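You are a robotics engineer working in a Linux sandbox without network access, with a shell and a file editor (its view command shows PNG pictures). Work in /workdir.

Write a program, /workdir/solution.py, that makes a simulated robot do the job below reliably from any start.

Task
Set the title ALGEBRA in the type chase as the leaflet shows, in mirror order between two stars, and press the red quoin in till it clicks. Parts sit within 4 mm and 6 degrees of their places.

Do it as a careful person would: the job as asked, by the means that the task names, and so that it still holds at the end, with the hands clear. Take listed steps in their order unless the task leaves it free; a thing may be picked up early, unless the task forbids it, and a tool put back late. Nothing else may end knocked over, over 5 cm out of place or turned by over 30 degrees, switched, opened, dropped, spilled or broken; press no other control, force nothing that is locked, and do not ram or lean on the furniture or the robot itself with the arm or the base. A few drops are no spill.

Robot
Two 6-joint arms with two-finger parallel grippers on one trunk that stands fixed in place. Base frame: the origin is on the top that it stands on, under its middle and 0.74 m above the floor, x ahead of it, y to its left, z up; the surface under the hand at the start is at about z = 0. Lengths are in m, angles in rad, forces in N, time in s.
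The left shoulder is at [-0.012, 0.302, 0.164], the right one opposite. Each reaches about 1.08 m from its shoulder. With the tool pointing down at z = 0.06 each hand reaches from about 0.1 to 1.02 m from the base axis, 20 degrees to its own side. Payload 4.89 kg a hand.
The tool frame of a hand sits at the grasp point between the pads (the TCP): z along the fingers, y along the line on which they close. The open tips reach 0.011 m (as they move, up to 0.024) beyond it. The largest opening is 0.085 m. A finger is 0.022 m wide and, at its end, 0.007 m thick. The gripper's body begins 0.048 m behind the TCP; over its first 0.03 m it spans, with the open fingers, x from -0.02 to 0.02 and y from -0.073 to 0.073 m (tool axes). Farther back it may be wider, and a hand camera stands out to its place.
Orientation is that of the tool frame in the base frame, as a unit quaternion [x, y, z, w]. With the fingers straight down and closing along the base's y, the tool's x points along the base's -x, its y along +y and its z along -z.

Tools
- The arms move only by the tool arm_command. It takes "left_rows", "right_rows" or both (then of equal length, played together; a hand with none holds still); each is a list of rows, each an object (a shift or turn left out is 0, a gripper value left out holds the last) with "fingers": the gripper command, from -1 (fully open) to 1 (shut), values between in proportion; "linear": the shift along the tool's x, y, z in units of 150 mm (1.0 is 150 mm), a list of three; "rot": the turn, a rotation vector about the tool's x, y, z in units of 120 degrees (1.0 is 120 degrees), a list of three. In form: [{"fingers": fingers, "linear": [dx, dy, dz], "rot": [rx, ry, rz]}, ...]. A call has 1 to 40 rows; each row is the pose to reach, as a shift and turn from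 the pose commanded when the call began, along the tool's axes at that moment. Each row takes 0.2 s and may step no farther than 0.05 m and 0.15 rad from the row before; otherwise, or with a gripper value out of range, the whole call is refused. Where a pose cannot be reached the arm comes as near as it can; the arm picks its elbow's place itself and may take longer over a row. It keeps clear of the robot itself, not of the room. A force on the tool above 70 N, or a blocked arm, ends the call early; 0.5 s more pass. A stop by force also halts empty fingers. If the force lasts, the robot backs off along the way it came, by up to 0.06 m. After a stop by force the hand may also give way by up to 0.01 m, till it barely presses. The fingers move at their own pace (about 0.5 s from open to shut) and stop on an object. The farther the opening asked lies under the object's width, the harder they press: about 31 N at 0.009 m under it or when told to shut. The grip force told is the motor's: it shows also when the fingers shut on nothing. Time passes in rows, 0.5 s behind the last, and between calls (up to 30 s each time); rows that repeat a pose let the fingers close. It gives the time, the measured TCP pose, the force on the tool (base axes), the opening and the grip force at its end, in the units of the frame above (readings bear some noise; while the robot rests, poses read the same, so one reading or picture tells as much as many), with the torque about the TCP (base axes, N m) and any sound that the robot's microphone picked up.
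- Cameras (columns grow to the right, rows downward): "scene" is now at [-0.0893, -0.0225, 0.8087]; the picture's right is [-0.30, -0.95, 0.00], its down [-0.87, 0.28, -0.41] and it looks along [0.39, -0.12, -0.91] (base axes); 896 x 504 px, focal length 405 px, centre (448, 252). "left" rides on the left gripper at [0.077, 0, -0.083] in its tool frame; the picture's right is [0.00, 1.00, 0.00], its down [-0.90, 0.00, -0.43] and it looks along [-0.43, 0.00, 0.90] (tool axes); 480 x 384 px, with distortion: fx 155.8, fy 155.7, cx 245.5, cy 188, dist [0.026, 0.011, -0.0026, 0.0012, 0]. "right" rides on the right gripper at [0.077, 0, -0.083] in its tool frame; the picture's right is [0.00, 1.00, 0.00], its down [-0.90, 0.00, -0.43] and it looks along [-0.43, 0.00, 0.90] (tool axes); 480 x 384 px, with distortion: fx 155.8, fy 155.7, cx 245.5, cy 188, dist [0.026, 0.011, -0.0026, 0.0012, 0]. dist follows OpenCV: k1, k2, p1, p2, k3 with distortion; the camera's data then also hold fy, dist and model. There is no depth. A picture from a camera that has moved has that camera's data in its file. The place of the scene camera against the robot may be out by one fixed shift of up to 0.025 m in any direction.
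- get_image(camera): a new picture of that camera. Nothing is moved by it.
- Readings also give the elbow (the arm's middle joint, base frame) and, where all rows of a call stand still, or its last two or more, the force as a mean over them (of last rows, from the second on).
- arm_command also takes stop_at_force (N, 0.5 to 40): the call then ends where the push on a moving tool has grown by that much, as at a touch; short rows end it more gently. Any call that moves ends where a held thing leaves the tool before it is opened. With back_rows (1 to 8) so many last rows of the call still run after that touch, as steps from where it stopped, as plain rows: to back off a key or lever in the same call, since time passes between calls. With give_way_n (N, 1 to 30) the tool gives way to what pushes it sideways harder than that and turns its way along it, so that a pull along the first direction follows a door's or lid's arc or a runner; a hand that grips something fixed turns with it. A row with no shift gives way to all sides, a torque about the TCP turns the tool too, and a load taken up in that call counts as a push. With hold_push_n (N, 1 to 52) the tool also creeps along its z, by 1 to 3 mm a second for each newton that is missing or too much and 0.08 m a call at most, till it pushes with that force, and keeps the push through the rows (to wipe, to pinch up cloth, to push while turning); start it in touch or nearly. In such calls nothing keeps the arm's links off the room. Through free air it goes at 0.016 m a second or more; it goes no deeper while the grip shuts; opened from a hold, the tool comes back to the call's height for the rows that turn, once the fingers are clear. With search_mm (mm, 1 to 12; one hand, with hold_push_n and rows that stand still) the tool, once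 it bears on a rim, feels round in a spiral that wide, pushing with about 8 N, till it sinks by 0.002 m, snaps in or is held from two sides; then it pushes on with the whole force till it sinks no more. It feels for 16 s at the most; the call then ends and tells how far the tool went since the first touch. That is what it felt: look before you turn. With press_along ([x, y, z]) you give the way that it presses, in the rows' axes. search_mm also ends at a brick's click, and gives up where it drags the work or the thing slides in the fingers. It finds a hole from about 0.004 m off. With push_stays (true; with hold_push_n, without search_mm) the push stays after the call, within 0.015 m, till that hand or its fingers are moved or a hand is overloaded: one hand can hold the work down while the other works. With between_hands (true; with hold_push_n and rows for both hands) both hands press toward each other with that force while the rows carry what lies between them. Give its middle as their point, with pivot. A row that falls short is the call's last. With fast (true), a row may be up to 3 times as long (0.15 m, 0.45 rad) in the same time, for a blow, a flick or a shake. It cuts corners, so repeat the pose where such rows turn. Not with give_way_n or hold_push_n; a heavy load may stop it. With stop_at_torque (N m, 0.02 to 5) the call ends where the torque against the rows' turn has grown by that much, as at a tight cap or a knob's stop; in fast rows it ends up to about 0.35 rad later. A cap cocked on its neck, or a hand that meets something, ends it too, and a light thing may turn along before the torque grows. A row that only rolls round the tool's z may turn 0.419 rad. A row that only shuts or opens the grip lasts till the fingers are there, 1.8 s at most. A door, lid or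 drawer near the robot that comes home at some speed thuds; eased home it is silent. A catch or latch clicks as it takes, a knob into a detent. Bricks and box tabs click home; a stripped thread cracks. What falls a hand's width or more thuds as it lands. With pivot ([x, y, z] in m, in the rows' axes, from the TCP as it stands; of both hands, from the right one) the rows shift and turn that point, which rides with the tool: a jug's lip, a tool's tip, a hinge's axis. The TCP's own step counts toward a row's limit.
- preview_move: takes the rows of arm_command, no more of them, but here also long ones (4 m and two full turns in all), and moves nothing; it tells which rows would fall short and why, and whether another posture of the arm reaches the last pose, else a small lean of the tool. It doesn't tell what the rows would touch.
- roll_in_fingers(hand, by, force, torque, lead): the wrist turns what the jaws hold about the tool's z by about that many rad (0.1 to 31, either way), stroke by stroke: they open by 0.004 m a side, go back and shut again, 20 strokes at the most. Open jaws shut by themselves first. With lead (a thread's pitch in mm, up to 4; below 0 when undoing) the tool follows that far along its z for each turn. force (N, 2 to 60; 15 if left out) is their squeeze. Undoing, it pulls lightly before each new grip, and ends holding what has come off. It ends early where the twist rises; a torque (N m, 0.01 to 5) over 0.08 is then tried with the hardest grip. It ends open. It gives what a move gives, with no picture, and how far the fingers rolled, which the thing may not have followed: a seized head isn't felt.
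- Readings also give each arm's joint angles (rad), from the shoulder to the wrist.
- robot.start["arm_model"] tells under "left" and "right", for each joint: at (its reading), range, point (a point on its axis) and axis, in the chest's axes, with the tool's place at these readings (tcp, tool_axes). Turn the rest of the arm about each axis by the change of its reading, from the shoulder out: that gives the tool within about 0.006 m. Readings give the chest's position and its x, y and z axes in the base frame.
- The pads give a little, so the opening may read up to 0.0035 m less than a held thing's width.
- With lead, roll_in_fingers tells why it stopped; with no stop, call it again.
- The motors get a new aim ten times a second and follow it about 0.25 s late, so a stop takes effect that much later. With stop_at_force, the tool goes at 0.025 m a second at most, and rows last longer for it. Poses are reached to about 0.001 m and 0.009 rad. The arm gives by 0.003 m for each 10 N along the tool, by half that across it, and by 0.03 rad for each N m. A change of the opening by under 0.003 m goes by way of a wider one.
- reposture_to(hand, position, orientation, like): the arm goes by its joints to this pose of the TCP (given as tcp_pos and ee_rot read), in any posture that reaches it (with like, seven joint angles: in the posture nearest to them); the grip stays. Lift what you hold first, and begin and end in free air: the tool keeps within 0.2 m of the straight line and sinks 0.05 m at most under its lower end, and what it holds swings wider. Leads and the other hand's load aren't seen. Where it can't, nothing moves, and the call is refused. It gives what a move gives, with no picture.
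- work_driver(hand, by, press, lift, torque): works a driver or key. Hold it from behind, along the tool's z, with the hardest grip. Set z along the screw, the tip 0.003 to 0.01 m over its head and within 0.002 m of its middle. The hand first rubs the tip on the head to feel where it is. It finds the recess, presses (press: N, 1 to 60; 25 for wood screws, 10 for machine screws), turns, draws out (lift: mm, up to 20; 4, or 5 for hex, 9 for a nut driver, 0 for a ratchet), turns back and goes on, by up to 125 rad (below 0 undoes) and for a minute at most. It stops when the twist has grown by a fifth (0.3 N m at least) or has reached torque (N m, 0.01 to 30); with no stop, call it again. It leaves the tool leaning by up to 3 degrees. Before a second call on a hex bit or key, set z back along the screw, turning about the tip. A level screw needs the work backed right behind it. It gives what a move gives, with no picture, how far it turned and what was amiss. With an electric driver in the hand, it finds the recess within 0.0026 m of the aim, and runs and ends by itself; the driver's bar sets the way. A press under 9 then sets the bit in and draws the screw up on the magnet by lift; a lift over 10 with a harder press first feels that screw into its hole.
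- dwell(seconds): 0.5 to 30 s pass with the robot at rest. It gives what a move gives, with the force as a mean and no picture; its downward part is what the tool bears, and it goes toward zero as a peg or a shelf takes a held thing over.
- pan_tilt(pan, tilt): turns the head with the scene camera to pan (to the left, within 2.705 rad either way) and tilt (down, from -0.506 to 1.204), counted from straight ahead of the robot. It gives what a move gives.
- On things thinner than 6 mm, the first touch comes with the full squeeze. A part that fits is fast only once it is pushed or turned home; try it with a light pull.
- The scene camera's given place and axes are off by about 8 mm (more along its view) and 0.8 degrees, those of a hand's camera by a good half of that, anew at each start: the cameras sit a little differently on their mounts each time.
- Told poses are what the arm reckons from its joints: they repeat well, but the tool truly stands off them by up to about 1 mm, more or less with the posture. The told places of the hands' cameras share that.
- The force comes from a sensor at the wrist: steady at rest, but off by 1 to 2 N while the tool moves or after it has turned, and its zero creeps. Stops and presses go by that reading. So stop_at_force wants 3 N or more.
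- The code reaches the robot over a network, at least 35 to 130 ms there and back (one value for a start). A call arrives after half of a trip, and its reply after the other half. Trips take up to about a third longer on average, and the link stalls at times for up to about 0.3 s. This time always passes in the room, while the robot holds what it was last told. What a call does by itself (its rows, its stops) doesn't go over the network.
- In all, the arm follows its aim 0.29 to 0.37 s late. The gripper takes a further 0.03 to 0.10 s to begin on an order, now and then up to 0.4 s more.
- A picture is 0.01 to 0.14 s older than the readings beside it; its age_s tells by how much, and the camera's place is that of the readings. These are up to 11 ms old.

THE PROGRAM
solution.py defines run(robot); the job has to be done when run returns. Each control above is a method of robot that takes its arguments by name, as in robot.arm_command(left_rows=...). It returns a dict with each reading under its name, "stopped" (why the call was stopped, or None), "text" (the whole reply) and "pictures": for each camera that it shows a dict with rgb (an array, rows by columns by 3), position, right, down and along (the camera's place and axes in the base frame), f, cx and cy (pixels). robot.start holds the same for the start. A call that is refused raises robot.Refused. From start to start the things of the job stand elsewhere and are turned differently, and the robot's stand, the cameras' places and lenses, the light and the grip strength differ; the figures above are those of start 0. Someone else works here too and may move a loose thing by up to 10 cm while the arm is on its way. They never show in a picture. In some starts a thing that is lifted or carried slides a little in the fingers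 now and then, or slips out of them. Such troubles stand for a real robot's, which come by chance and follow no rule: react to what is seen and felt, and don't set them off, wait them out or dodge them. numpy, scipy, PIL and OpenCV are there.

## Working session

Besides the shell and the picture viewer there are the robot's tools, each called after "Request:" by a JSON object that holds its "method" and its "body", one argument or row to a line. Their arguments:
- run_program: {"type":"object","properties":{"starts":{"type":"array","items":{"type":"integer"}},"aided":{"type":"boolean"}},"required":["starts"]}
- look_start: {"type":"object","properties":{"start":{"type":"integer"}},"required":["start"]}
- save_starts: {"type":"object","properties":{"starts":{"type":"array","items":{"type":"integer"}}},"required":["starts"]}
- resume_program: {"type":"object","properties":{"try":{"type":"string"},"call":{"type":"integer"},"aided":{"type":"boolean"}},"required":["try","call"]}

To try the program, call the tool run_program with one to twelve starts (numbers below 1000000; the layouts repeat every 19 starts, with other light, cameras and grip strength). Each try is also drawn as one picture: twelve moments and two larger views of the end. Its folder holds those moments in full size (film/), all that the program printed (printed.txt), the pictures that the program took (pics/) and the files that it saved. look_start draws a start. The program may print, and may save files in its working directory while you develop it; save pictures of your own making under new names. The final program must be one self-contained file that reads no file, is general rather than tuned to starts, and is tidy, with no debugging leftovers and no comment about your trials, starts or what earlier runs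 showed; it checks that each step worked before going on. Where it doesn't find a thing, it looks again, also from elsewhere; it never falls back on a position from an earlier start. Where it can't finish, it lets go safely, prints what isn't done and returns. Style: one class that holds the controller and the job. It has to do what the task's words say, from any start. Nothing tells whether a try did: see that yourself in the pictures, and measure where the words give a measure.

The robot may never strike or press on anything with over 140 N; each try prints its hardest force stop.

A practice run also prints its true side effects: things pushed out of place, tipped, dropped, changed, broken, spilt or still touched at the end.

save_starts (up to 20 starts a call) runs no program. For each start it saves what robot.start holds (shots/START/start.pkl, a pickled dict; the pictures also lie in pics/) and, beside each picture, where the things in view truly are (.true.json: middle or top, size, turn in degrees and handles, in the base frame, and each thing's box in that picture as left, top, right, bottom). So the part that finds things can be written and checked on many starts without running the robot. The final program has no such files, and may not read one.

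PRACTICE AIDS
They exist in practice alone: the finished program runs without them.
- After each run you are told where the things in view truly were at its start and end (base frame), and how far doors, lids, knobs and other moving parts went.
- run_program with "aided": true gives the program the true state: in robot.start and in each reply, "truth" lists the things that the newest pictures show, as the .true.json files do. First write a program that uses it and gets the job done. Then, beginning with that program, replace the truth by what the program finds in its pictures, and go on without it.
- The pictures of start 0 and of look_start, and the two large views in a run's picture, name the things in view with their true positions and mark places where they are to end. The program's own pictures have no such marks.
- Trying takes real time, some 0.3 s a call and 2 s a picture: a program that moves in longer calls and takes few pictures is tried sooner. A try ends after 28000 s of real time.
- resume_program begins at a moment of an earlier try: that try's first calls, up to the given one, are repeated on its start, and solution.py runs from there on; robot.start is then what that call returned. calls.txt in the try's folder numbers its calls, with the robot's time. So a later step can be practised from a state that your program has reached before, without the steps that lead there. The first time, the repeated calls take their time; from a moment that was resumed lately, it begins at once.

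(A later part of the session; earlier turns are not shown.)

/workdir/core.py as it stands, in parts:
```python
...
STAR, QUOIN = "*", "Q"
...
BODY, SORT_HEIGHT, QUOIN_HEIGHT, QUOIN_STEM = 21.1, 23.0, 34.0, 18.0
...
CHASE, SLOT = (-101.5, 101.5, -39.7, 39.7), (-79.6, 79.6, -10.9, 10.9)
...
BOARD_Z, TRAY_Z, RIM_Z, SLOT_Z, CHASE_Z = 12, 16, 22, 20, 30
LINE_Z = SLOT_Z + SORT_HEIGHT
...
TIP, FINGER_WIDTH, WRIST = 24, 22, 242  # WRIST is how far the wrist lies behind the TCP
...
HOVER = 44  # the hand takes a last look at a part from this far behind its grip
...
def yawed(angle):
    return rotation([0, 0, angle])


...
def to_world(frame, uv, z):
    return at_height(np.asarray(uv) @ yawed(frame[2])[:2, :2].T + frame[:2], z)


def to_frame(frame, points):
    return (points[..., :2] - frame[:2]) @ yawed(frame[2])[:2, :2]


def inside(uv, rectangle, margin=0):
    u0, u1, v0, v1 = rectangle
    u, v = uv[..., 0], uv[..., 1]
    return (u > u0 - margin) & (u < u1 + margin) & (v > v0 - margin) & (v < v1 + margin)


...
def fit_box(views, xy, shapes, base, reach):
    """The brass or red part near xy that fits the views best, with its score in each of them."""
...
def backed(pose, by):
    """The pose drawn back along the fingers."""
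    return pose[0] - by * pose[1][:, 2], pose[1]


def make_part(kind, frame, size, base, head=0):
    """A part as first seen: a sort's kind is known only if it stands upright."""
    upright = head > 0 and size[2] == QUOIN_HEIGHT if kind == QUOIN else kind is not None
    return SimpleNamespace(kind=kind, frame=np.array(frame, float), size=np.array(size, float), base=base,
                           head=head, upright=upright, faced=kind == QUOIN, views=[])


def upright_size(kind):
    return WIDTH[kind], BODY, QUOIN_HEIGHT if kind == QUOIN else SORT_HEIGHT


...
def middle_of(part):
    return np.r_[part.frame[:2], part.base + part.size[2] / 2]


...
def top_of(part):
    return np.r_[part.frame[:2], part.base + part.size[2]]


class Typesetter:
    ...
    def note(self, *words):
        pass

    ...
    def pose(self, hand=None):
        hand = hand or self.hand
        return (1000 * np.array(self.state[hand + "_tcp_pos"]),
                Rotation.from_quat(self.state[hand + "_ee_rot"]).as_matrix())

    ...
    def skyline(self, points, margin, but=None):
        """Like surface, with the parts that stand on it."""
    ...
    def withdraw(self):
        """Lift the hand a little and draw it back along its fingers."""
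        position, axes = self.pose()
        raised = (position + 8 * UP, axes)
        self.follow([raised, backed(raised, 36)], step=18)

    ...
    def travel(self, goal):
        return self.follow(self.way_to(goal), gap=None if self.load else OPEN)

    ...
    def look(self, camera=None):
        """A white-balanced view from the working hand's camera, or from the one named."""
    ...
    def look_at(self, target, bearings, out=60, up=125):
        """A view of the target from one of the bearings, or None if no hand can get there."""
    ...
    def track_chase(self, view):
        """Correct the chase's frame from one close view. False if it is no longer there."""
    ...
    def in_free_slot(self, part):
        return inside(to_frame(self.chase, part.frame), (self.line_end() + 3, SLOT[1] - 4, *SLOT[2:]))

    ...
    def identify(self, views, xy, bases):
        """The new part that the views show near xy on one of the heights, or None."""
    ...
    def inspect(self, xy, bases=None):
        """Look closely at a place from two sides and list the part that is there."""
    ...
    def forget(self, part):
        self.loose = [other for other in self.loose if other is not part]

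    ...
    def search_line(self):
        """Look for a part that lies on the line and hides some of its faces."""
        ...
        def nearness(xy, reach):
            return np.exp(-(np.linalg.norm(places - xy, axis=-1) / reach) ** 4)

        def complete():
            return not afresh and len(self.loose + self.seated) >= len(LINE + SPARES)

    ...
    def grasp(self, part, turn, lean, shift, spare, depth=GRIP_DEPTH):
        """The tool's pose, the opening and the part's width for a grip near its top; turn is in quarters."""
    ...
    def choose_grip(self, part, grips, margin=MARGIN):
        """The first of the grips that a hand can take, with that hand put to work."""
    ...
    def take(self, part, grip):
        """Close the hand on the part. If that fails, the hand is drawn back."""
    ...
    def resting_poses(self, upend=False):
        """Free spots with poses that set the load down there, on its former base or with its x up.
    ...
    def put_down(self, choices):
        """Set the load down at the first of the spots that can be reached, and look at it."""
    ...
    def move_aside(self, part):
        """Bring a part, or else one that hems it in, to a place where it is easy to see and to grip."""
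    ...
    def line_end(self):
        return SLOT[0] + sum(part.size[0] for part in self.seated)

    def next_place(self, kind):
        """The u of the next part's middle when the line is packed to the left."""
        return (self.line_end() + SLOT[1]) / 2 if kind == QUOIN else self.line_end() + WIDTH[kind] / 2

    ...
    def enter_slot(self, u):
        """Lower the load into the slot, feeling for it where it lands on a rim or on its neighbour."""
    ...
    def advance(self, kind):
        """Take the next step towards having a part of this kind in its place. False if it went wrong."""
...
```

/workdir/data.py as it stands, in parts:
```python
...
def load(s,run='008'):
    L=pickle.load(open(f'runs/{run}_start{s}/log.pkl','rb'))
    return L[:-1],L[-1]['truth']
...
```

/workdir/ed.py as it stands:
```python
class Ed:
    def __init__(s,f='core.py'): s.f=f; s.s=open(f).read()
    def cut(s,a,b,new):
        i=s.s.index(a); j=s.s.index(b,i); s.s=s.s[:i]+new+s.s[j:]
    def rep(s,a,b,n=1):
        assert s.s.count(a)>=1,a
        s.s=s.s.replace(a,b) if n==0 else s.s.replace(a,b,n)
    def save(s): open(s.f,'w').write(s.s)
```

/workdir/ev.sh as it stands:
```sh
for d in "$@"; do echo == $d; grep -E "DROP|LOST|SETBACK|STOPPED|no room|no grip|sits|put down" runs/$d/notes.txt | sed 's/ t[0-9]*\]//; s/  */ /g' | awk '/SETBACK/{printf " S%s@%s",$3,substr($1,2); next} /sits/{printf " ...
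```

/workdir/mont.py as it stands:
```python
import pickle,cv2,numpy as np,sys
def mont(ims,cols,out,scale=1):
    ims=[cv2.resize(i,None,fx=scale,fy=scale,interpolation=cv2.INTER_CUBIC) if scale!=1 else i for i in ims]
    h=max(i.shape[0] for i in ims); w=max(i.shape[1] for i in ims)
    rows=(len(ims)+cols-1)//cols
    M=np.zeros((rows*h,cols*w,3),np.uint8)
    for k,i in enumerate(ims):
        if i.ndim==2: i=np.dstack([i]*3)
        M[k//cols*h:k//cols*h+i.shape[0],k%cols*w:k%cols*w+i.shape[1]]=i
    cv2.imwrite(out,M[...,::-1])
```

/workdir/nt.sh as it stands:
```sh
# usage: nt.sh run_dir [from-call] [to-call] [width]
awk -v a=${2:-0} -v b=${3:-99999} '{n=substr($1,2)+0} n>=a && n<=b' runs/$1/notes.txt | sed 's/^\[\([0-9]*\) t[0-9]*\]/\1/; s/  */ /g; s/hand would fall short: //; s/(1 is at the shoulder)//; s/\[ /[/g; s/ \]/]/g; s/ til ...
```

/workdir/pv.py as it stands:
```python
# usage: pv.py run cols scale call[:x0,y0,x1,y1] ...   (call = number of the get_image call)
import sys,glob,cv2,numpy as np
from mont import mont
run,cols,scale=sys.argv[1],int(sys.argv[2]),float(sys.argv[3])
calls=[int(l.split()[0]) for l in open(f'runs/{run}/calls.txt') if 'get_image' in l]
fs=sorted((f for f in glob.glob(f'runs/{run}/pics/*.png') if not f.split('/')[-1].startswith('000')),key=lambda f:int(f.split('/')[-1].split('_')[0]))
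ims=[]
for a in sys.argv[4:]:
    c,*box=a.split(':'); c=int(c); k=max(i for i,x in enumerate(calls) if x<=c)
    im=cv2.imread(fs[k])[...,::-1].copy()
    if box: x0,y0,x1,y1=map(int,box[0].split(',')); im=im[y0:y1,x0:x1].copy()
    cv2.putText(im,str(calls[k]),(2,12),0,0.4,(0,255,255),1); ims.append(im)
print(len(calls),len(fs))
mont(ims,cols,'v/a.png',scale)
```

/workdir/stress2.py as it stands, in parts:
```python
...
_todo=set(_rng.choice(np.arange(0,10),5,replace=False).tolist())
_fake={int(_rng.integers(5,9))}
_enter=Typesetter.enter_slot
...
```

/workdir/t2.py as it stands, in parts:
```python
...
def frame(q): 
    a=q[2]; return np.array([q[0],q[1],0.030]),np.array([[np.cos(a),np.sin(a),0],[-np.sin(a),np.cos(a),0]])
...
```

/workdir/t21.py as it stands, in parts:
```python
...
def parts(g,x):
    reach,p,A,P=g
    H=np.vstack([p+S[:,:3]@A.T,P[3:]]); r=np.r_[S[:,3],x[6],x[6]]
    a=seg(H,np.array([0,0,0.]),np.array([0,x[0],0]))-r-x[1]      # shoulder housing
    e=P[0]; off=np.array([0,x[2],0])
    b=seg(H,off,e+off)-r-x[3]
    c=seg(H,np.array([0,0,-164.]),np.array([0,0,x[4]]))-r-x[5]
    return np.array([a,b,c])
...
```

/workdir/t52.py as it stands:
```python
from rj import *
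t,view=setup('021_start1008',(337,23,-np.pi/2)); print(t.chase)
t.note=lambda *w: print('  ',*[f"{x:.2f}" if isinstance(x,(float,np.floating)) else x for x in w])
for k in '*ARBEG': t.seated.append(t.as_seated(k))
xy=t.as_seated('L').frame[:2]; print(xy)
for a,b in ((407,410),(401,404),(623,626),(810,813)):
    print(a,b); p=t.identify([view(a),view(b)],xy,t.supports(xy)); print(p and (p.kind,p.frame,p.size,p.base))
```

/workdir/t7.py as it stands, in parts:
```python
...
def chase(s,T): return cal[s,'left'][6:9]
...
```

```bash
cd /workdir && cat > t55.py <<'EOF'
import pickle,sys,numpy as np
# true poses of parts near the chase that are not properly seated, whenever they change
for run in sys.argv[1:]:
    log=pickle.load(open(f'runs/{run}/rec.pkl','rb')); last={}; print('==',run); ch=None
    for n,l in enumerate(log):
        if l[0]!='get_image': continue
        T=l[2].get('truth') or []
        for x in T:
            if x['name']=='type chase':
                if ch is None or abs(np.array(x['centre'])-ch).max()>0.0015: print(n,'chase',x['centre'],x['yaw'])
                if ch is None or abs(np.array(x['centre'])-ch).max()>0.0015: ch=np.array(x['centre'])
        if ch is None: continue
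        for x in T:
            if not x['name'].startswith(('brass','star','quoin')): continue
            c=(np.array(x['centre'])-ch)*1000; u,v,z=-c[1],c[0],x['centre'][2]*1000
            if abs(u)>100 or abs(v)>38 or z>56: continue
            k=x['name'][6].upper() if x['name'][0]=='b' else x['name'][0]
            if x['tilt']<3 and abs(z-32)<1.5 and abs((x['yaw']+180)%180-90)<4: continue
            st=np.array([u,v,z,x['tilt']/5,x['yaw']/5])
            if k not in last or abs(st-last[k]).max()>1.5:
                last[k]=st; print(n,k,f"u{u:.0f} v{v:.0f} z{z:.0f} tilt{x['tilt']} yaw{x['yaw']:.0f}",[round(1000*h) for h in x['foot_top_z']])
EOF
python3 t55.py 022_start17 022_start14 022_start12 022_start1; python3 - <<'EOF'
import pickle
log=pickle.load(open('/workdir/runs/022_start14/rec.pkl','rb'))
print([x for x in log[294][2].get('truth') or log[293][2]['truth'] if 'brass b' in x['name']])
EOF
```

```text
== 022_start17
10 chase [0.337, 0.023, 0.021] -90.0
157 s u-69 v1 z35 tilt47 yaw-90 [20, 51]
454 B u-21 v1 z35 tilt47 yaw-90 [20, 51]
717 G u12 v-1 z35 tilt48 yaw-90 [20, 51]
895 L u32 v1 z35 tilt48 yaw-90 [20, 51]
1219 q u91 v-22 z37 tilt90 yaw-73 [30, 44]
1358 q u73 v0 z37 tilt0 yaw-90 [20, 54]
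== 022_start14
10 chase [0.337, -0.077, 0.021] -90.0
182 A u-56 v-1 z35 tilt42 yaw-91 [20, 51]
293 B u-22 v0 z35 tilt55 yaw-90 [20, 50]
341 chase [0.335, -0.077, 0.021] -89.0
341 B u-23 v1 z35 tilt43 yaw-87 [20, 51]
452 B u-24 v0 z35 tilt51 yaw-88 [20, 51]
658 B u-31 v0 z35 tilt53 yaw-89 [20, 50]
1420 chase [0.337, -0.077, 0.021] -90.0
1583 A u47 v0 z35 tilt51 yaw-89 [20, 51]
1727 s u59 v1 z35 tilt45 yaw-86 [20, 51]
1831 s u67 v2 z31 tilt55 yaw0 [20, 43]
2126 chase [0.334, -0.077, 0.021] -91.0
2126 s u69 v-6 z32 tilt0 yaw-1 [20, 43]
2577 L u28 v-2 z35 tilt48 yaw-93 [20, 51]
2637 L u30 v0 z35 tilt53 yaw-90 [20, 50]
== 022_start12
10 chase [0.337, -0.077, 0.021] -90.0
203 R u-36 v-1 z35 tilt46 yaw-90 [20, 51]
250 R u-34 v-1 z35 tilt44 yaw-90 [20, 51]
397 B u-21 v0 z35 tilt46 yaw-90 [20, 51]
445 B u-21 v-1 z35 tilt37 yaw-90 [20, 51]
542 E u3 v0 z35 tilt43 yaw-89 [20, 51]
632 E u-0 v0 z35 tilt48 yaw-89 [20, 51]
931 chase [0.339, -0.077, 0.021] -90.0
931 E u-2 v-1 z35 tilt49 yaw-91 [20, 51]
1630 A u45 v1 z35 tilt46 yaw-89 [20, 51]
1809 s u60 v1 z36 tilt38 yaw-82 [20, 52]
1863 s u58 v0 z35 tilt52 yaw-91 [20, 51]
2497 s u58 v0 z36 tilt38 yaw-78 [20, 52]
== 022_start1
10 chase [0.337, 0.023, 0.021] -90.0
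234 R u-37 v0 z35 tilt53 yaw-90 [20, 50]
369 E u-5 v-1 z35 tilt47 yaw-90 [20, 51]
463 chase [0.34, 0.023, 0.021] -89.0
563 L u26 v0 z35 tilt47 yaw-90 [20, 51]
618 L u29 v1 z36 tilt47 yaw-101 [20, 53]
1446 L u14 v3 z33 tilt124 yaw-179 [20, 45]
[{'name': 'brass b letter', 'centre': [0.337, -0.055, 0.035], 'size': [0.016, 0.021, 0.023], 'yaw': -90.0, 'tilt': 55, 'foot_top_z': [0.02, 0.05]}]
```

```bash
cd /workdir && sh nt.sh 022_start14 1043 1130 170 | grep -v -E "^[0-9]+ (track|preview)" | head -32; echo ...; sh nt.sh 022_start14 2745 2795 170 | head -50; echo ...; sh nt.sh 022_start17 1075 1100 170
```

```text
1043 refind 0.87 [0. 0. 0.]
1043 SETBACK 12
1068 refind 0.86 [0. 0. 1.]
1071 line ['R']
1077 face [335.73 -35.91] P 0.54 [330.06 -47.35 53.] 3.54
1077 boxes 0.34 [13 21 34]@43 0.41 [34 21 13]@31?x 0.64 [23 21 13]@43 0.70 [23 21 13]@30? | None true B off [6.3 -0.9 -14.6] yaw 179 tilt 53
1077 trace [250.5 -88.5] 1.21
1083 face [250.5 -88.5] R 0.94 [244.84 -87.35 35.] 45.19 | R true R off [1.2 -0.7 0.5] yaw -0
1083 trace [236.5 -22.5] 0.98
1089 face [236.5 -22.5] A 0.93 [235.45 -15.86 35.] 314.54 | A true A off [0.5 -0.1 0.5] yaw -1
1089 trace [436.5 -18.5] 0.98
1095 face [436.5 -18.5] G 0.94 [434.06 -10.69 35.] 28.09 | G true G off [0.9 -0.3 0.5] yaw 1
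1095 trace [258.5 237.5] 0.92
1102 face [258.5 237.5] L 0.93 [256.13 241.5 35.] 18.65 | L true L off [-0.1 -0.5 0.5] yaw -1
1102 trace [314.5 93.5] 0.81
1108 face [314.5 93.5] F 0.90 [312.9 93.9 39.] 269.77 | F true F off [0.1 -0.9 0.5] yaw 0
1108 trace [378.5 -244.5] 0.80
1115 face [378.5 -244.5] P 0.91 [380.03 -246.09 39.] 268.40 | P true P off [1. -0.9 0.5] yaw -0
1115 trace [254.5 -350.5] 0.75
1121 face [254.5 -350.5] E 0.91 [252.01 -351.37 35.] 306.03 | E true E off [1. -0.6 0.5] yaw -0
1121 trace [320.5 -236.5] 0.51
1127 face [320.5 -236.5] L 0.32 [322.03 -248.83 39.] 322.69
1127 boxes 1.10 [13 21 34]@16 0.38 [21 13 23]@23 | Q true Q off [1.1 -0.2 -0.] yaw -1
1127 trace [394.5 275.5] 0.44
...
2745 refit A 0.81 [-0.66 -0.26 3.04] | true A off [1.2 -0.2 0.3] yaw -3
2745 track right [-0.37 -0.26 -0.1] [0.12 -0.01 -0.] 98 105
2747 enter 0 0 [-0.69 0.33] 29.70 [0.6, 0.2, -0.5] [0.0, -0.1, 0.0]
2750 enter 0 0.60 [0.43 1.01] 19.99 [0.4, -0.2, 1.2] [-0.01, 0.03, 0.0]
2751 slid [0.03 0.85] [-0.1, -0.2, -0.9]
2754 track right [0.11 -0.07 0.11] [-0.02 0.05 0.76] 111 133
2754 refit A 0.90 [0.06 -0.13 0.29] | true A off [1.1 -0.8 0.5] yaw -0
2754 sits A True [0.06 -0.13 0.01]
2757 nick -1 0.87 -0.01
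2760 nick 1 0.87 0.34
2761 PICK right * [246.37 -155.65 6.67] (0.0, 0.0, 5.8, 7.0)
2763 refit * 0.87 [0.04 -0.55 1.03] | true * off [0.6 0.2 0.5] yaw -1
2766 gripped 21.10 21.10 [0.26 0.32 0.2]
2769 refit * 0.84 [-0.73 -0.44 -0.9] | true * off [0.3 0.2 0.2] yaw 1
2769 track right [0.12 -0.18 -0.07] [0.13 -0.03 0.] 106 114
2771 enter 0 0 [-0.5 0.65] 19.69 [0.1, 0.0, 0.5] [0.01, -0.01, -0.01]
2772 slid [-0.2 0.72] [-0.2, -0.3, -0.4]
2775 track right [-0.18 0.5 0.02] [0.06 -0.01 0.73] 124 142
2775 refit * 0.84 [-0.06 -1.07 1.48] | true * off [0.6 0. 0.5] yaw -2
2775 sits * True [-0.06 -1.07 0.03]
2778 track right [0.15 0.35 0.08] [-0.06 0.18 0.7] 98 124
2778 refit * 0.40 [2.62 -6.33 13.41] | true * off [0.4 -0.2 0.5] yaw -0
2778 sits * False [0. 0. 0.]
2781 track right [-0.29 0.62 0.11] [-0.6 0.35 0.13] 88 111
2781 refit * 0.93 [0.01 -0.68 -0.69] | true * off [0.8 -0.1 0.5] yaw 0
2781 sits * True [0.01 -0.68 -0.01]
2781 track right [0.28 -0.62 -0.08] [-0.06 0.19 0.73] 98 125
2781 refit A 0.21 [4.63 3.77 -23.46] | true A off [0.6 0. 0.5] yaw -0
2781 sits A False [0. 0. 0.]
2784 track right [-0.1 -0.7 0.06] [-0.55 0.21 0.42] 93 99
2784 refit A 0.96 [0.07 0.46 -0.25] | true A off [0.7 0.3 0.5] yaw -0
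2784 sits A True [0.07 0.46 -0.]
2784 track right [0.11 0.72 -0.08] [-0.07 0.18 0.7] 98 124
2784 refit R 0.26 [-2.19 -1.24 -3.47] | true R off [0.9 -0.5 0.5] yaw -0
2784 sits R False [0. 0. 0.]
2787 track right [-0.26 -0.35 0.19] [-0.59 0.17 0.56] 97 106
2787 refit R 0.96 [-0.09 0.5 -0.28] | true R off [1.3 -0.6 0.5] yaw -0
2787 sits R True [-0.09 0.5 -0.]
2787 track right [0.26 0.35 -0.18] [-0.07 0.19 0.7] 97 124
2787 refit B 0.95 [-0.11 0.15 -0.28] | true B off [0.2 -0.9 0.5] yaw 0
2787 sits B True [-0.11 0.15 -0.]
2787 track right [0. -0.01 -0.01] [-0.07 0.18 0.7] 98 124
2787 refit E 0.29 [1.56 1.54 -9.68] | true B off [0.3 15.2 0.5] yaw -0
2787 sits E False [0. 0. 0.]
2790 track right [-0.33 -0.34 0.03] [-0.49 0.01 0.71] 123 125
2790 refit E 0.22 [1.88 2.03 -13.52] | true B off [0.7 15.5 0.5] yaw -0
2790 sits E False [0. 0. 0.]
2793 track right [0.42 -0.11 -0.21] [-0.54 0.15 0.74] 99 100
2793 refit E 0.20 [5.18 1.01 11.99] | true B off [0.2 15.6 0.5] yaw 0
2793 sits E False [0. 0. 0.]
...
1079 face [336.16 -48.61] * 0.82 [335.62 -34.28 43.] 404.11
1079 boxes 0.82 [34 21 13]@20? 0.56 [34 21 13]@30? 0.55 [23 21 19]@20?x 0.51 [23 21 13]@30?x | Q true * off [0.8 21.9 5.] yaw -1
1079 DROP FALSE part Q [15.33 0.03] [34. 21.1 13.9] 20.01
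1082 track left [-0.25 0.05 0.1] [-0.2 -0.09 0.1] 105 114
1082 refit * 0.29 [-5.06 4.58 -1.06] | true * off [1.9 0.6 0.5] yaw -0
1082 sits * False [0. 0. 0.]
1085 track left [0.12 -0.64 -0.22] [-0.51 0.15 0.08] 114 115
1085 refit * 0.92 [0.11 0.94 -0.01] | true * off [1.4 0.3 0.5] yaw -0
1085 sits * True [0.11 0.94 -0.]
1085 track left [-0.11 0.65 0.22] [-0.2 -0.09 0.11] 106 114
1085 refit A 0.15 [4.03 -4.63 -11.99] | true A off [1.8 0.8 0.5] yaw -0
1085 sits A False [0. 0. 0.]
1088 track left [0.06 -0.29 -0.17] [-0.51 0.05 -0.] 119 123
1088 refit A 0.95 [-0.34 0.65 0.23] | true A off [1.9 0.4 0.5] yaw -0
1088 sits A True [-0.34 0.65 0.]
1088 track left [-0.06 0.28 0.17] [-0.19 -0.09 0.1] 105 114
1088 refit R 0.19 [1.51 1.73 -12.32] | true R off [1.7 0.3 0.5] yaw -0
1088 sits R False [0. 0. 0.]
1091 track left [0.08 -0.52 -0.21] [-0.45 0. 0.1] 123 133
1091 refit R 0.95 [-0.31 0.76 0.57] | true R off [1.7 0. 0.5] yaw -1
1091 sits R True [-0.31 0.76 0.01]
1091 track left [-0.08 0.53 0.21] [-0.19 -0.09 0.11] 106 114
1091 refit B 0.52 [0.31 0.65 -2.81] | true B off [1.6 -0. 0.5] yaw -0
1091 sits B False [0. 0. 0.]
1094 track left [0.15 -0.39 -0.18] [-0.41 -0.04 0.03] 124 124
1094 refit B 0.96 [-0.2 0.67 -0.23] | true B off [1.5 -0.3 0.5] yaw 0
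1094 sits B True [-0.2 0.67 -0.]
1094 track left [-0.15 0.39 0.19] [-0.19 -0.1 0.1] 106 114
1094 refit E 0.95 [-0.13 0.51 -0.48] | true E off [1.6 -0.6 0.5] yaw 0
1094 sits E True [-0.13 0.51 -0.01]
1094 track left [-0. 0.01 0.] [-0.2 -0.09 0.09] 107 114
1094 refit G 0.95 [-0.17 0.32 -0.42] | true G off [1.5 -0.1 0.5] yaw 0
1094 sits G True [-0.17 0.32 -0.01]
1094 track left [-0. 0.01 0.] [-0.2 -0.09 0.09] 108 114
1094 refit L 0.96 [-0.36 -0.44 -0.03] | true L off [1.6 0.4 0.5] yaw -0
1094 sits L True [-0.36 -0.44 -0.]
1094 track left [0. 0. 0.] [-0.2 -0.09 0.09] 108 114
1094 refit A 0.26 [3.71 2.39 -2.83] | true * off [1.1 -14.9 0.5] yaw -0
1094 sits A False [0. 0. 0.]
1097 track left [0.16 -0.36 -0.25] [-0.21 -0.22 -0.17] 73 76
1097 refit A 0.35 [4.73 3.15 -23.46] | true * off [1.2 -14.5 0.5] yaw -0
1097 sits A False [0. 0. 0.]
1100 track left [-0.26 0.73 0.04] [-0.12 -0.11 0.37] 73 73
1100 refit A 0.17 [-5.87 -0.47 21.88] | true * off [1.4 -15.2 0.5] yaw -0
1100 sits A False [0. 0. 0.]
1100 SETBACK 1
```

```bash
cd /workdir && sh nt.sh 022_start14 2200 2345 170 | grep -v -E "^[0-9]+ (track|preview)" | head -50;  python3 pv.py 022_start14 3 1.0 2778 2781 1071
```

```text
2200 enter 0 0 [0.17 0.5] 19.68 [0.1, 0.3, 0.4] [-0.02, 0.01, 0.01]
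2201 slid [-0.39 0.73] [0.0, -0.5, -1.0]
2204 refit R 0.90 [-0.18 -0.5 0.28] | true R off [0.4 0.1 0.5] yaw -0
2204 sits R True [-0.18 -0.5 0.]
2205 PICK right B [252.04 -19.87 3.92] (2.0, 0.0, 3.8, 7.0)
2207 refit B 0.89 [0.4 0.15 -0.24] | true B off [0.6 -0.3 0.5] yaw 1
2210 gripped 21.10 21.10 [0.08 0.39 -0.1]
2213 refit B 0.67 [-0.88 0.99 -1.16] | true B off [0.6 -0.3 0.1] yaw 1 tilt 1
2215 enter 0 0 [0.45 0.69] 19.99 [0.1, 0.1, 0.3] [0.03, -0.04, -0.01]
2216 slid [-0.33 0.12] [-0.1, -1.4, -1.0]
2219 refit B 0.90 [-0.32 0.63 0.08] | true B off [0.9 -0.7 0.5] yaw 0
2219 sits B True [-0.32 0.63 0.]
2220 PICK right E [431.4 -49.07 3.53] (2.0, 0.0, 4.25, 7.0)
2222 refit E 0.87 [0.27 -0.12 0.] | true E off [0.3 -0.8 0.5] yaw 0
2225 gripped 21.10 21.10 [0.56 0.12 0.2]
2228 refit E 0.62 [-0.88 1.06 -0.49] | true E off [0.9 -0.3 0.7] yaw 1
2230 enter 0 0 [0.02 0.54] 20.10 [0.4, 0.3, -0.3] [0.01, -0.04, 0.0]
2231 slid [0.32 0.5] [0.2, -0.3, -1.5]
2234 refit E 0.89 [-0.25 0.77 0.64] | true E off [1.2 -0.9 0.5] yaw -0
2234 sits E True [-0.25 0.77 0.01]
2235 PICK right G [415.27 -55.8 3.53] (2.0, 0.0, 2.4, 7.0)
2237 refit G 0.36 [-5.22 -0.76 -14.52] | true A off [1.7 -60.2 0.5] yaw -179
2237 SETBACK 7
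2262 refind 0.84 [0. 0. 0.]
2265 line []
2265 trace [328.5 -38.5] 0.27
2271 face [328.5 -38.5] R 0.95 [334. -35.49 43.] 268.80
2271 boxes 0.40 [13 21 34]@24?x 0.38 [13 21 34]@31? 0.77 [23 21 13]@23?x 0.76 [23 21 13]@32?x
2271 trace [518.5 -272.5] 0.27
2278 face [518.5 -272.5] A 0.48 [532.73 -260.02 23.] 264.05
2278 boxes 0.33 [13 21 34]@0 0.24 [23 21 19]@0
2278 trace [342.5 25.5] 0.24
2284 face [342.5 25.5] L 0.32 [331.55 23.83 35.] 87.40
2284 boxes 0.15 [13 21 34]@14 0.11 [13 21 34]@30 0.14 [23 21 19]@12 0.20 [23 21 13]@30
2284 trace [306.5 -58.5] 0.24
2290 face [306.5 -58.5] L 0.23 [319.73 -61.82 53.] 179.57
2290 boxes 0.26 [13 21 34]@32? 0.37 [23 13 21]@30?
2290 trace [568.5 -288.5] 0.24
2297 face [568.5 -288.5] L 0.39 [580.08 -283.71 23.] 85.09
2297 boxes 0.18 [13 21 34]@1x 0.19 [23 21 16]@0x
2297 trace [302.5 25.5] 0.22
2303 face [302.5 25.5] L 0.27 [315.38 22.96 53.] 87.21
2303 boxes 0.19 [34 21 13]@16?x 0.19 [13 21 34]@31 0.22 [23 21 19]@12 0.21 [23 17 21]@30
2303 trace [514.5 3.5] 0.22
2309 face [514.5 3.5] P 0.40 [525.62 5.84 23.] -0.36
2309 boxes 0.34 [13 21 34]@3 0.32 [23 21 16]@1
2309 trace [310.5 -206.5] 0.22
2315 face [310.5 -206.5] L 0.53 [299.83 -205.45 35.] 268.25
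2315 boxes 0.50 [34 13 21]@14 0.36 [23 21 19]@12x | Q true Q off [7.6 -9.2 8.6] yaw -53
2316 PICK right Q [308.36 -221.78 4.99] (2.0, 0.0, -6.0, 7.0, 10.5)
992 992
```

View /workdir/v/a.png

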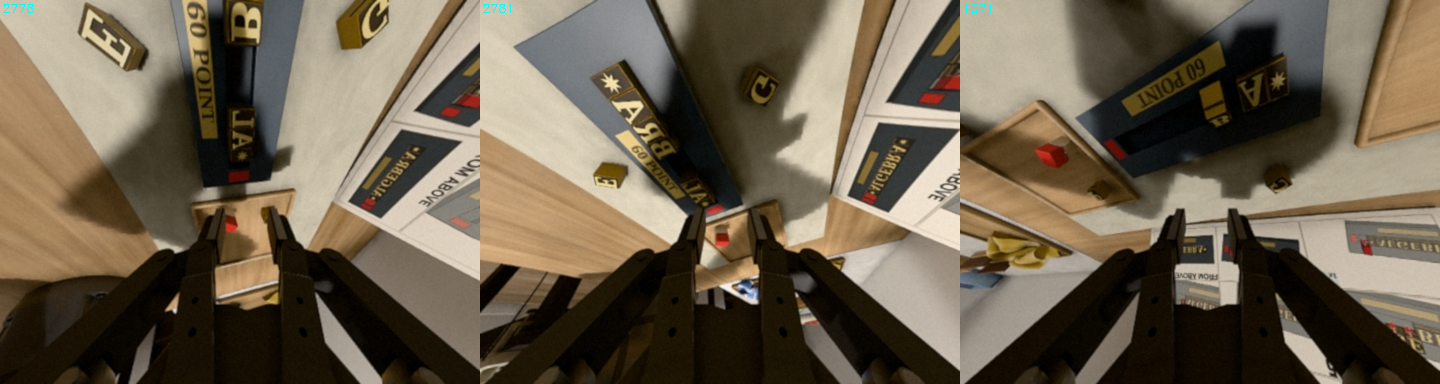

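```bash
cd /workdir && sh nt.sh 022_start14 1130 1400 150 | grep -E "PICK|put down|SETB" | head -14; echo ...; sh nt.sh 022_start14 2590 2700 150 | grep -E "PICK|put down|SETB|gripped|face|line"; echo; sh nt.sh 022_start12 1822 2200 170 | grep -E "PICK|put down|SETB|gripped|no grip|line|true \*|LOST" | head -40
```

```text
1263 PICK left None [328.72 -45.13 1.61] (1.0, 0.0, 0.0, 7.0, 10.5)
1271 put down [416.5 -76.5 12.]
1274 put down [426.5 -96.5 12.]
1277 put down [436.5 -96.5 12.]
1280 put down [416.5 -136.5 12.]
1283 put down [456.5 -56.5 12.]
1286 put down [426.5 -136.5 12.]
1289 put down [456.5 -96.5 12.]
1292 put down [466.5 -76.5 12.]
1295 put down [246.5 63.5 12.]
1298 put down [426.5 -156.5 12.]
1301 put down [446.5 -136.5 12.]
1304 put down [436.5 -156.5 12.]
1307 put down [416.5 -76.5 12.]
...
2590 face [332.27 -102.47] L 0.65 [332.04 -94.36 43.] 84.33
2590 SETBACK 9
2622 face [262.5 -66.5] E 0.91 [257.94 -63.22 35.] 227.58 | E true E off [1.1 -0.8 0.5] yaw 0
2623 PICK right None [337.44 -99.51 1.84] (0.0, 0.0, 6.0, 7.0, 6.0)
2628 gripped 24.30 17.00 [-1.43 -0.59 4.95]
2630 put down [416.5 -56.5 12.]
2640 face [416.5 -56.5] G 0.94 [426. -47.17 35.] 221.79 | G true G off [1. 0.2 0.5] yaw 0
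2640 SETBACK 10
2672 face [334.5 -106.5] * 0.54 [326.18 -109.67 43.] 162.64
2673 PICK right None [334.05 -107.04 2.44] (1.5, 0.0, 0.0, 7.0, 6.0)
2678 gripped 25.90 31.18 [1.72 0.29 4.14]
2680 put down [416.5 -176.5 12.]
2690 face [416.5 -176.5] * 0.31 [430.43 -185.54 35.] 72.67
2697 PICK right L [417.79 -178.76 5.05] (2.0, -0.6, 2.5, 7.0)

1822 boxes 0.69 [34 13 21]@20 0.60 [34 21 13]@30 0.73 [23 17 21]@20 0.68 [23 21 13]@31?x | None true * off [-0.2 1. 5.4] yaw -82 tilt 38
1822 SETBACK 1
1849 PICK right None [340.21 -138.02 0.] (3.0, 0.0, 0.0, 7.0, 6.0)
1851 refit None [0.58 0.76 0.66] [-2.83 1.14 -10.48] | true * off [2.6 -0.1 5.4] yaw -72 tilt 38
1854 gripped 21.70 23.00 [1.12 1.07 4.07]
1856 put down [256.5 -138. 12.]
1866 SETBACK 2
1898 SETBACK 3
1923 SETBACK 4
1951 line ['B', 'G', 'A']
2015 boxes 0.74 [34 21 13]@20? 0.37 [34 21 13]@30?x 0.83 [23 13 21]@20 0.67 [23 13 21]@30 | None true * off [2.7 -0.4 4.4] yaw 87 tilt 52
2092 PICK right None [334.26 -43.81 1.62] (1.0, 0.0, 0.0, 7.0, 10.5)
2097 gripped 0.00 23.00 [0.26 0.42 0.24]
2098 no grip [0.26 0.42 0.24] None
2099 SETBACK 5
2127 PICK right None [336.28 -134.61 0.04] (1.0, 0.0, 0.0, 7.0, 6.0)
2129 refit None [0.68 0.9 0.72] [0.58 0.91 8.41] | true * off [2.1 -1.3 4.4] yaw 78 tilt 52
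2132 gripped 25.50 23.00 [-0.26 -0.49 3.]
2133 LOST None [337.1 -134.3 78.9] 0.00
2133 SETBACK 6
2158 SETBACK 7
2183 SETBACK 8
```

```bash
cd /workdir && cat > e56.py <<'EOF'
from ed import Ed
e=Ed()
e.cut('''    def in_free_slot(self, part):''','''    def identify(self, views''','''    def is_askew(self, part):
        """Whether the part is a sort that lies in the free stretch of the slot instead of standing there."""
        free_stretch = (self.line_end() + 3, SLOT[1] - 4, -8, 8)
        return part.kind is None and inside(to_frame(self.chase, part.frame), free_stretch)

    def is_new(self, part):
        """Whether the part takes up room that nothing known does; an askew one overlaps the rims."""
        within = 0.35 * part.size * list(product((-1, 0, 1), repeat=3))
        points = middle_of(part) + within @ yawed(part.frame[2]).T
        return (points[:, 2] < self.skyline(points, 0)).mean() < (0.5 if self.is_askew(part) else 0.3)

    def may_be_illusion(self, part):
        """Whether the part lies by the chase's label, its red mark or the line, which resemble parts."""
        on_chase = part.base < LINE_Z and inside(to_frame(self.chase, part.frame), CHASE, 5)
        return on_chase and not self.is_askew(part)

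''')
e.rep('''        fits = [fit_box(views, xy, shapes, z, reach)
                for shapes, reach in ((QUOIN_SHAPES, 14), (FALLEN_SHAPES, 10)) for z in bases]
''','''        fits = [fit_box(views, xy, FALLEN_SHAPES, z, 10) for z in bases]
        if all(part.kind != QUOIN for part in self.loose + self.seated):
            fits += [fit_box(views, xy, QUOIN_SHAPES, z, 14) for z in bases]
''')
e.rep('''    def look_at(self, target, bearings, out=60, up=125):
        """A view of the target from one of the bearings, or None if no hand can get there."""
''','''    def look_at(self, target, bearings, out=60, up=125, aside=0.9):
        """A view of the target from one of the bearings, or None if no hand can get there.

        Aside is the tangent of the angle by which the target may lie to the side in the picture.
        """
''')
e.rep("abs(y) < 0.9 * z","abs(y) < aside * z")
e.rep("np.array([-0.5, 0.5]) * np.pi, 30)","np.array([-0.5, 0.5]) * np.pi, 45, aside=0.08)")
e.rep('''        if self.seated and not complete():
            self.search_line()
''','''        if self.last_held is not None and not complete():
            self.inspect(self.last_held)
        if self.seated and not complete():
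            self.search_line()
''')
e.rep('''        misses = 0
        while misses < 4 + 2''','''        misses, bias = 0, 1 if self.last_held is None else 1 + 0.6 * nearness(self.last_held, 120)
        while misses < 4 + 2''')
e.rep("(clarity * (1 + 0.6 * nearness(self.last_held, 120))).argmax()","(clarity * bias).argmax()")
e.rep("self.last_held = np.zeros(2)  #","self.last_held = None  #")
e.rep('''        """Set the load down at the first of the spots that can be reached, and look at it."""
''','''        """Set the load down at the first of the spots that can be reached, and look at it.

        If it touches early at two spots, they are not blocked: the load hangs lower than was thought.
        """
''')
e.rep("            if np.linalg.norm(self.pose()[0] - position) < 11.5:","            if np.linalg.norm(self.pose()[0] - position) < (11.5 if blocked is None else 30):")
e.rep('''    def stand_up(self, part):''','''    def fish_out(self, part):
        """Lift an askew sort out of the slot by its side edges, clear of the line, and put it down."""
        u = max(to_frame(self.chase, part.frame)[0] + 3, self.line_end() + FINGER_WIDTH / 2 + 1)
        diagonal = np.hypot(BODY, SORT_HEIGHT)
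        self.forget(part)
        self.last_held = part.frame[:2]
        on_edge = make_part(None, self.slot_frame(u), (15, diagonal, diagonal), SLOT_Z)
        depth = top_of(on_edge)[2] - CHASE_Z - 0.3
        grip = self.choose_grip(on_edge, [(turn, 0, 0, 7, depth) for turn in (2, 0)], 0)
        self.note("PICK fish", self.hand, u - self.line_end(), grip)
        if grip and self.travel(backed(self.grasp(on_edge, *grip)[0], HOVER)):
            self.track_chase(self.look())
            on_edge.frame = self.slot_frame(u)
            if self.take(on_edge, grip):
                self.withdraw()
        return self.load is not None and self.put_down(self.resting_poses())

    def stand_up(self, part):''')
e.cut('''    def as_seated(self, kind):''','''    def enter_slot(self, u):''','''    def slot_frame(self, u):
        return np.r_[to_world(self.chase, (u, 0), 0)[:2], self.chase[2]]

    def as_seated(self, kind):
        """A part of this kind as it sits next in the line."""
        return make_part(kind, self.slot_frame(self.next_place(kind)), upright_size(kind), SLOT_Z, 1)

''')
e.rep('''        in_the_way = [part for part in self.loose if inside(to_frame(self.chase, part.frame), SLOT, 24)]
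        if in_the_way:
            return self.move_aside(in_the_way[0])
''','''        for part in self.loose:
            if self.is_askew(part) and self.setbacks % 4 < 3:
                return self.fish_out(part)
            if inside(to_frame(self.chase, part.frame), SLOT, 24):
                return self.move_aside(part)
''')
e.cut('''        """Work till remaining gives no more kinds''','''            if not self.advance(remaining()[0]):''','''        """Work till remaining gives no more kinds, or the attempts are used up."""
        count = np.inf
        for _ in range(150):
            if len(remaining()) < count:
                self.setbacks, self.blanks = 0, []
            count = len(remaining())
            if count == 0 or self.setbacks >= 15:
                return
''')
e.save()
EOF
python3 e56.py && python3 t52.py | grep -v face && sed -i 's/^_fake={int(_rng.integers(5,9))}/_fake={int(_rng.integers(6,9))}/' stress2.py && cat core.py dev.py stress2.py > solution.py && python3 -c "import solution"
```

```text
[337.37  23.07  -1.57]
[337.43  -2.98]
407 410
   boxes 0.64 [23 21 19]@22 0.70 [23 21 13]@31 0.42 [34 13 21]@20?x 0.42 [34 21 13]@30?x
(None, array([336.06,   0.69,   2.89]), array([23. , 21.1, 13. ]), np.float64(30.84276557325779))
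401 404
   boxes 0.68 [23 21 13]@21 0.52 [23 17 21]@30 0.30 [34 21 13]@24?x 0.35 [34 21 13]@30?x
(None, array([338.73,  -0.36,   0.2 ]), array([23. , 21.1, 13. ]), np.float64(20.60260461550137))
623 626
   boxes 0.69 [23 17 21]@22 0.65 [23 21 13]@31 0.32 [13 21 34]@20? 0.27 [13 21 34]@31?
(None, array([335.12,  -2.45,   0.07]), array([23. , 17. , 21.1]), np.float64(21.873822599605514))
810 813
   boxes 0.78 [23 17 21]@22 0.74 [23 21 13]@30 0.35 [13 21 34]@23?x 0.39 [13 21 34]@30?
(None, array([334.89,  -2.2 ,   3.03]), array([23. , 17. , 21.1]), np.float64(22.417130403849974))
```

Request:
{"method": "run_program", "body": {
  "starts": [14,12],
  "aided": true
}}

```text
start 14: the program ran to its end; ended at 1508 s after 1080 calls; force stops 0; side effects: none; picture: runs/023_start14/film.png
truly, at the start (base frame, m): star ornament middle [0.441, -0.328, 0.024], turned 134.0 degrees; brass a letter middle [0.467, -0.089, 0.024], turned -72.0 degrees; brass r letter middle [0.235, -0.049, 0.024], turned -54.0 degrees; brass b letter middle [0.433, 0.038, 0.024], turned -104.0 degrees; brass e letter middle [0.253, -0.352, 0.024], turned -54.0 degrees; brass g letter middle [0.435, -0.011, 0.024], turned 29.0 degrees; brass l letter middle [0.256, 0.241, 0.024], turned 18.0 degrees; brass a letter middle [0.357, 0.144, 0.028], turned 136.0 degrees; star ornament middle [0.394, 0.275, 0.012], turned -94.0 degrees; quoin middle [0.316, -0.231, 0.033], turned 53.0 degrees; leaflet middle [0.635, -0.081, 0.133], turned -93.0 degrees; brass f letter middle [0.313, 0.093, 0.028], turned -90.0 degrees; brass p letter middle [0.381, -0.247, 0.028], turned -92.0 degrees; cream work board middle [0.357, -0.077, 0.011], turned -90.0 degrees; type chase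 middle [0.337, -0.077, 0.021], turned -90.0 degrees
truly, at the end (base frame, m): star ornament middle [0.336, -0.003, 0.032], turned -92.0 degrees; brass a letter middle [0.332, -0.118, 0.032], turned -92.0 degrees; brass r letter middle [0.335, -0.036, 0.032], turned -92.0 degrees; brass b letter middle [0.334, -0.052, 0.032], turned -92.0 degrees; brass e letter middle [0.334, -0.068, 0.032], turned -92.0 degrees; brass g letter middle [0.333, -0.085, 0.032], turned -92.0 degrees; brass l letter middle [0.333, -0.102, 0.032], turned -92.0 degrees; brass a letter middle [0.336, -0.018, 0.032], turned -92.0 degrees; star ornament middle [0.331, -0.134, 0.032], turned -92.0 degrees; quoin middle [0.331, -0.149, 0.037], turned 88.0 degrees; brass p letter middle [0.381, -0.247, 0.028], turned -92.0 degrees; yellow duster middle [0.514, -0.743, 0.024], its own corners [[0.421, -0.715, 0.007], [0.455, -0.765, 0.006], [0.565, -0.821, 0.006], [0.52, -0.642, 0.016]], 25% lying open
The line is set and the quoin has clicked.
Times that a part slipped out of the fingers: 5
calls 1080 pics 276 t 1508 cpu 120

start 12: the program ran to its end; ended at 3612 s after 2763 calls; force stops 0; side effects: none; picture: runs/023_start12/film.png
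truly, at the start (base frame, m): star ornament middle [0.273, -0.028, 0.024], turned 169.0 degrees; brass a letter middle [0.423, -0.015, 0.024], turned 176.0 degrees; brass r letter middle [0.235, -0.112, 0.024], turned 179.0 degrees; brass b letter middle [0.222, -0.067, 0.024], turned 63.0 degrees; brass e letter middle [0.442, -0.277, 0.024], turned -10.0 degrees; brass g letter middle [0.425, 0.257, 0.024], turned 148.0 degrees; brass l letter middle [0.464, -0.18, 0.024], turned 69.0 degrees; brass a letter middle [0.405, 0.038, 0.024], turned -129.0 degrees; star ornament middle [0.318, 0.222, 0.028], turned 94.0 degrees; quoin middle [0.297, -0.261, 0.033], turned 165.0 degrees; leaflet middle [0.644, -0.103, 0.133], turned -88.0 degrees; brass f letter middle [0.313, 0.093, 0.028], turned -90.0 degrees; brass p letter middle [0.381, -0.247, 0.028], turned -92.0 degrees; cream work board middle [0.357, -0.077, 0.011], turned -90.0 degrees; type chase middle [0.337, -0.077, 0.021], turned -90.0 degrees
truly, at the end (base frame, m): star ornament middle [0.327, -0.134, 0.032], turned -93.0 degrees; brass a letter middle [0.328, -0.118, 0.032], turned -93.0 degrees; brass r letter middle [0.333, -0.036, 0.032], turned -93.0 degrees; brass b letter middle [0.332, -0.052, 0.032], turned -93.0 degrees; brass e letter middle [0.331, -0.068, 0.032], turned -93.0 degrees; brass g letter middle [0.33, -0.085, 0.032], turned -93.0 degrees; brass l letter middle [0.329, -0.102, 0.032], turned -93.0 degrees; brass a letter middle [0.334, -0.018, 0.032], turned -93.0 degrees; star ornament middle [0.335, -0.003, 0.032], turned -93.0 degrees; quoin middle [0.326, -0.149, 0.037], turned 87.0 degrees; brass p letter middle [0.381, -0.247, 0.028], turned -92.0 degrees; yellow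 duster middle [0.513, -0.743, 0.024], its own corners [[0.42, -0.715, 0.007], [0.454, -0.765, 0.006], [0.565, -0.822, 0.006], [0.52, -0.642, 0.016]], 25% lying open
The line is set and the quoin has clicked.
Times that a part slipped out of the fingers: 5
calls 2763 pics 741 t 3612 cpu 359
```

```bash
cd /workdir && sh ev.sh 023_start14 023_start12; python3 t55.py 023_start14 023_start12; for r in 023_start14 023_start12; do sh nt.sh $r 0 9999 150 | grep -A3 "PICK fish" | grep -E "fish|gripped|no grip|LOST" | cut -c1-100 | paste - - | cut -c1-200; done
```

```text
== 023_start14
 *+
200 DROP A slot [-53.99 6.22] | A- A- A- S1@215 put nogrip@279 S2@280 A+
337 DROP R slot [-38.5 1.68] | R- R- R- S1@352 put put R+
451 DROP B slot [-20.45 -5.36] | B- B- B- S1@467 put put B+ put E+ G+ put
645 DROP L slot [30.42 -2.98] | L- L- L- S1@661 put put L+ put
777 DROP fake seat A | put put
822 DROP * slot [60.37 5.55] | *- *- *- S1@838 put *+ *+ A+ R+ B+ E+ G+ L+ A- A- A- S1@921 nogrip@953 S2@954 put A+ *+ *+ A+ R+ B+ E+ G+ L+ A+ *+
== 023_start12

164 DROP * slot [-69. -6.64] | *+ A+
208 DROP R slot [-38.44 6.66] | R- R- R- S1@223 put put R+ B+ E+ G+
387 DROP L slot [30.55 2.71] | L- L- L- S1@402 put put L+
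495 DROP fake seat A | put
521 DROP * slot [62.36 2.57] | *- *- *- S1@537 put *+ *- *- *- S1@629 put S2@676 put S3@735 put S4@858 put put put S5@1091 *+ A+ R+ B+ S1@1217 put nogrip@1301 S2@1302 E+ G+ S1@1370 S2@1427 S3@1472 nogrip@1529 S4@1530 put put S5@1731 put S6@1784 S7@1809 S8@1834 nogrip@2079 S9@2080 put S10@2138 L+
2194 DROP A slot [44.18 3.24] | A- A- A- S1@2210 put put A+ *+ *+ A+ R+ B- B- B- S1@2328 put S2@2375 put S3@2428 put B+ E+ G+ L+ A+ S1@2564 nogrip@2612 S2@2613 put S3@2663 *+ *+ A+ R+ B+ E+ G+ L+ A+ *+
== 023_start14
10 chase [0.337, -0.077, 0.021] -90.0
203 A u-53 v-1 z35 tilt47 yaw-90 [20, 51]
340 R u-39 v-1 z35 tilt48 yaw-89 [20, 51]
454 B u-20 v1 z35 tilt46 yaw-90 [20, 51]
648 L u31 v1 z35 tilt42 yaw-87 [20, 51]
825 s u59 v-1 z35 tilt49 yaw-89 [20, 51]
885 chase [0.334, -0.077, 0.021] -92.0
1068 q u72 v-3 z37 tilt0 yaw88 [20, 54]
== 023_start12
10 chase [0.337, -0.077, 0.021] -90.0
167 s u-68 v1 z35 tilt43 yaw-90 [20, 51]
191 s u-73 v1 z35 tilt45 yaw-90 [20, 51]
211 R u-37 v0 z35 tilt52 yaw-90 [20, 51]
390 L u31 v-1 z35 tilt50 yaw-90 [20, 51]
524 s u64 v-1 z35 tilt48 yaw-90 [20, 51]
528 s u-74 v1 z35 tilt45 yaw-90 [20, 51]
528 s u64 v-1 z35 tilt48 yaw-90 [20, 51]
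531 s u-74 v1 z35 tilt45 yaw-90 [20, 51]
531 s u64 v-1 z35 tilt48 yaw-90 [20, 51]
534 s u-74 v1 z35 tilt45 yaw-90 [20, 51]
534 s u64 v-1 z35 tilt48 yaw-90 [20, 51]
537 s u-74 v1 z35 tilt45 yaw-90 [20, 51]
537 s u64 v-1 z35 tilt48 yaw-90 [20, 51]
540 s u-74 v1 z35 tilt45 yaw-90 [20, 51]
540 s u64 v-1 z35 tilt48 yaw-90 [20, 51]
543 s u-74 v1 z35 tilt45 yaw-90 [20, 51]
543 s u64 v-1 z35 tilt48 yaw-90 [20, 51]
546 s u-74 v1 z35 tilt45 yaw-90 [20, 51]
546 s u64 v-1 z35 tilt48 yaw-90 [20, 51]
549 s u-74 v1 z35 tilt45 yaw-90 [20, 51]
549 s u64 v-1 z35 tilt48 yaw-90 [20, 51]
553 s u-74 v1 z35 tilt45 yaw-90 [20, 51]
553 s u64 v-1 z35 tilt48 yaw-90 [20, 51]
556 s u-74 v1 z35 tilt45 yaw-90 [20, 51]
556 s u64 v-1 z35 tilt48 yaw-90 [20, 51]
559 s u-74 v1 z35 tilt45 yaw-90 [20, 51]
559 s u64 v-1 z35 tilt48 yaw-90 [20, 51]
562 s u-74 v1 z35 tilt45 yaw-90 [20, 51]
562 s u64 v-1 z35 tilt48 yaw-90 [20, 51]
565 s u-74 v1 z35 tilt45 yaw-90 [20, 51]
565 s u64 v-1 z35 tilt48 yaw-90 [20, 51]
568 s u-74 v1 z35 tilt45 yaw-90 [20, 51]
568 s u64 v-1 z35 tilt48 yaw-90 [20, 51]
572 s u-74 v1 z35 tilt45 yaw-90 [20, 51]
572 s u64 v-1 z35 tilt48 yaw-90 [20, 51]
584 chase [0.335, -0.077, 0.021] -91.0
584 s u-74 v3 z35 tilt45 yaw-92 [20, 51]
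1070 s u-73 v0 z35 tilt53 yaw-91 [20, 50]
2197 A u46 v-2 z35 tilt48 yaw-91 [20, 51]
2616 chase [0.331, -0.077, 0.021] -93.0
2616 s u57 v-4 z32 tilt0 yaw-94 [20, 43]
2751 q u72 v-5 z37 tilt0 yaw87 [20, 54]
253 PICK fish left 16.86 (2, 0, 0, 7, np.float64(20.912337304341694))	259 gripped 30.70 31.21 [0.57 0.23 -0.2]
272 PICK fish left 14.10 (2, 0, 0, 7, np.float64(20.912337304341694))	278 gripped 0.00 31.21 [-0.19 0.66 0.1]
279 no grip [-0.19 0.66 0.1] None	378 PICK fish right 13.35 (2, 0, 0, 7, np.float64(20.912337304341694))
383 gripped 30.70 31.21 [-0.05 -0.05 -0.1]	494 PICK fish right 14.86 (2, 0, 0, 7, np.float64(20.912337304341694))
499 gripped 30.70 31.21 [0.64 -0.03 0.3]	688 PICK fish right 15.05 (2, 0, 0, 7, np.float64(20.912337304341694))
693 gripped 30.70 31.21 [1.4 0.46 -0.1]	
249 PICK fish left 14.70 (2, 0, 0, 7, np.float64(20.912337304341694))	254 gripped 30.80 31.21 [-0.27 -0.14 -0.4]
429 PICK fish right 14.77 (2, 0, 0, 7, np.float64(20.912337304341694))	434 gripped 30.80 31.21 [-0.19 0.04 -0.3]
1038 PICK fish left 41.21 (2, 0, 0, 7, np.float64(20.912337304341694))	1043 gripped 21.30 31.21 [0.38 -0.15 0.3]
1074 PICK fish left 12.00 (2, 0, 0, 7, np.float64(20.912337304341694))	1079 gripped 27.60 31.21 [-0.37 -0.86 4.3]
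2237 PICK fish right 14.85 (2, 0, 0, 7, np.float64(20.912337304341694))	2242 gripped 30.80 31.21 [0.11 0. 0.5]
2606 PICK fish right 23.40 (2, 0, 0, 7, np.float64(20.912337304341694))	2611 gripped 0.00 31.21 [0.02 -0.22 0.]
2612 no grip [0.02 -0.22 0.] None	2646 PICK fish right 21.38 (2, 0, 0, 7, np.float64(20.912337304341694))
2651 gripped 21.30 31.21 [-0.18 0.28 0.1]	
```

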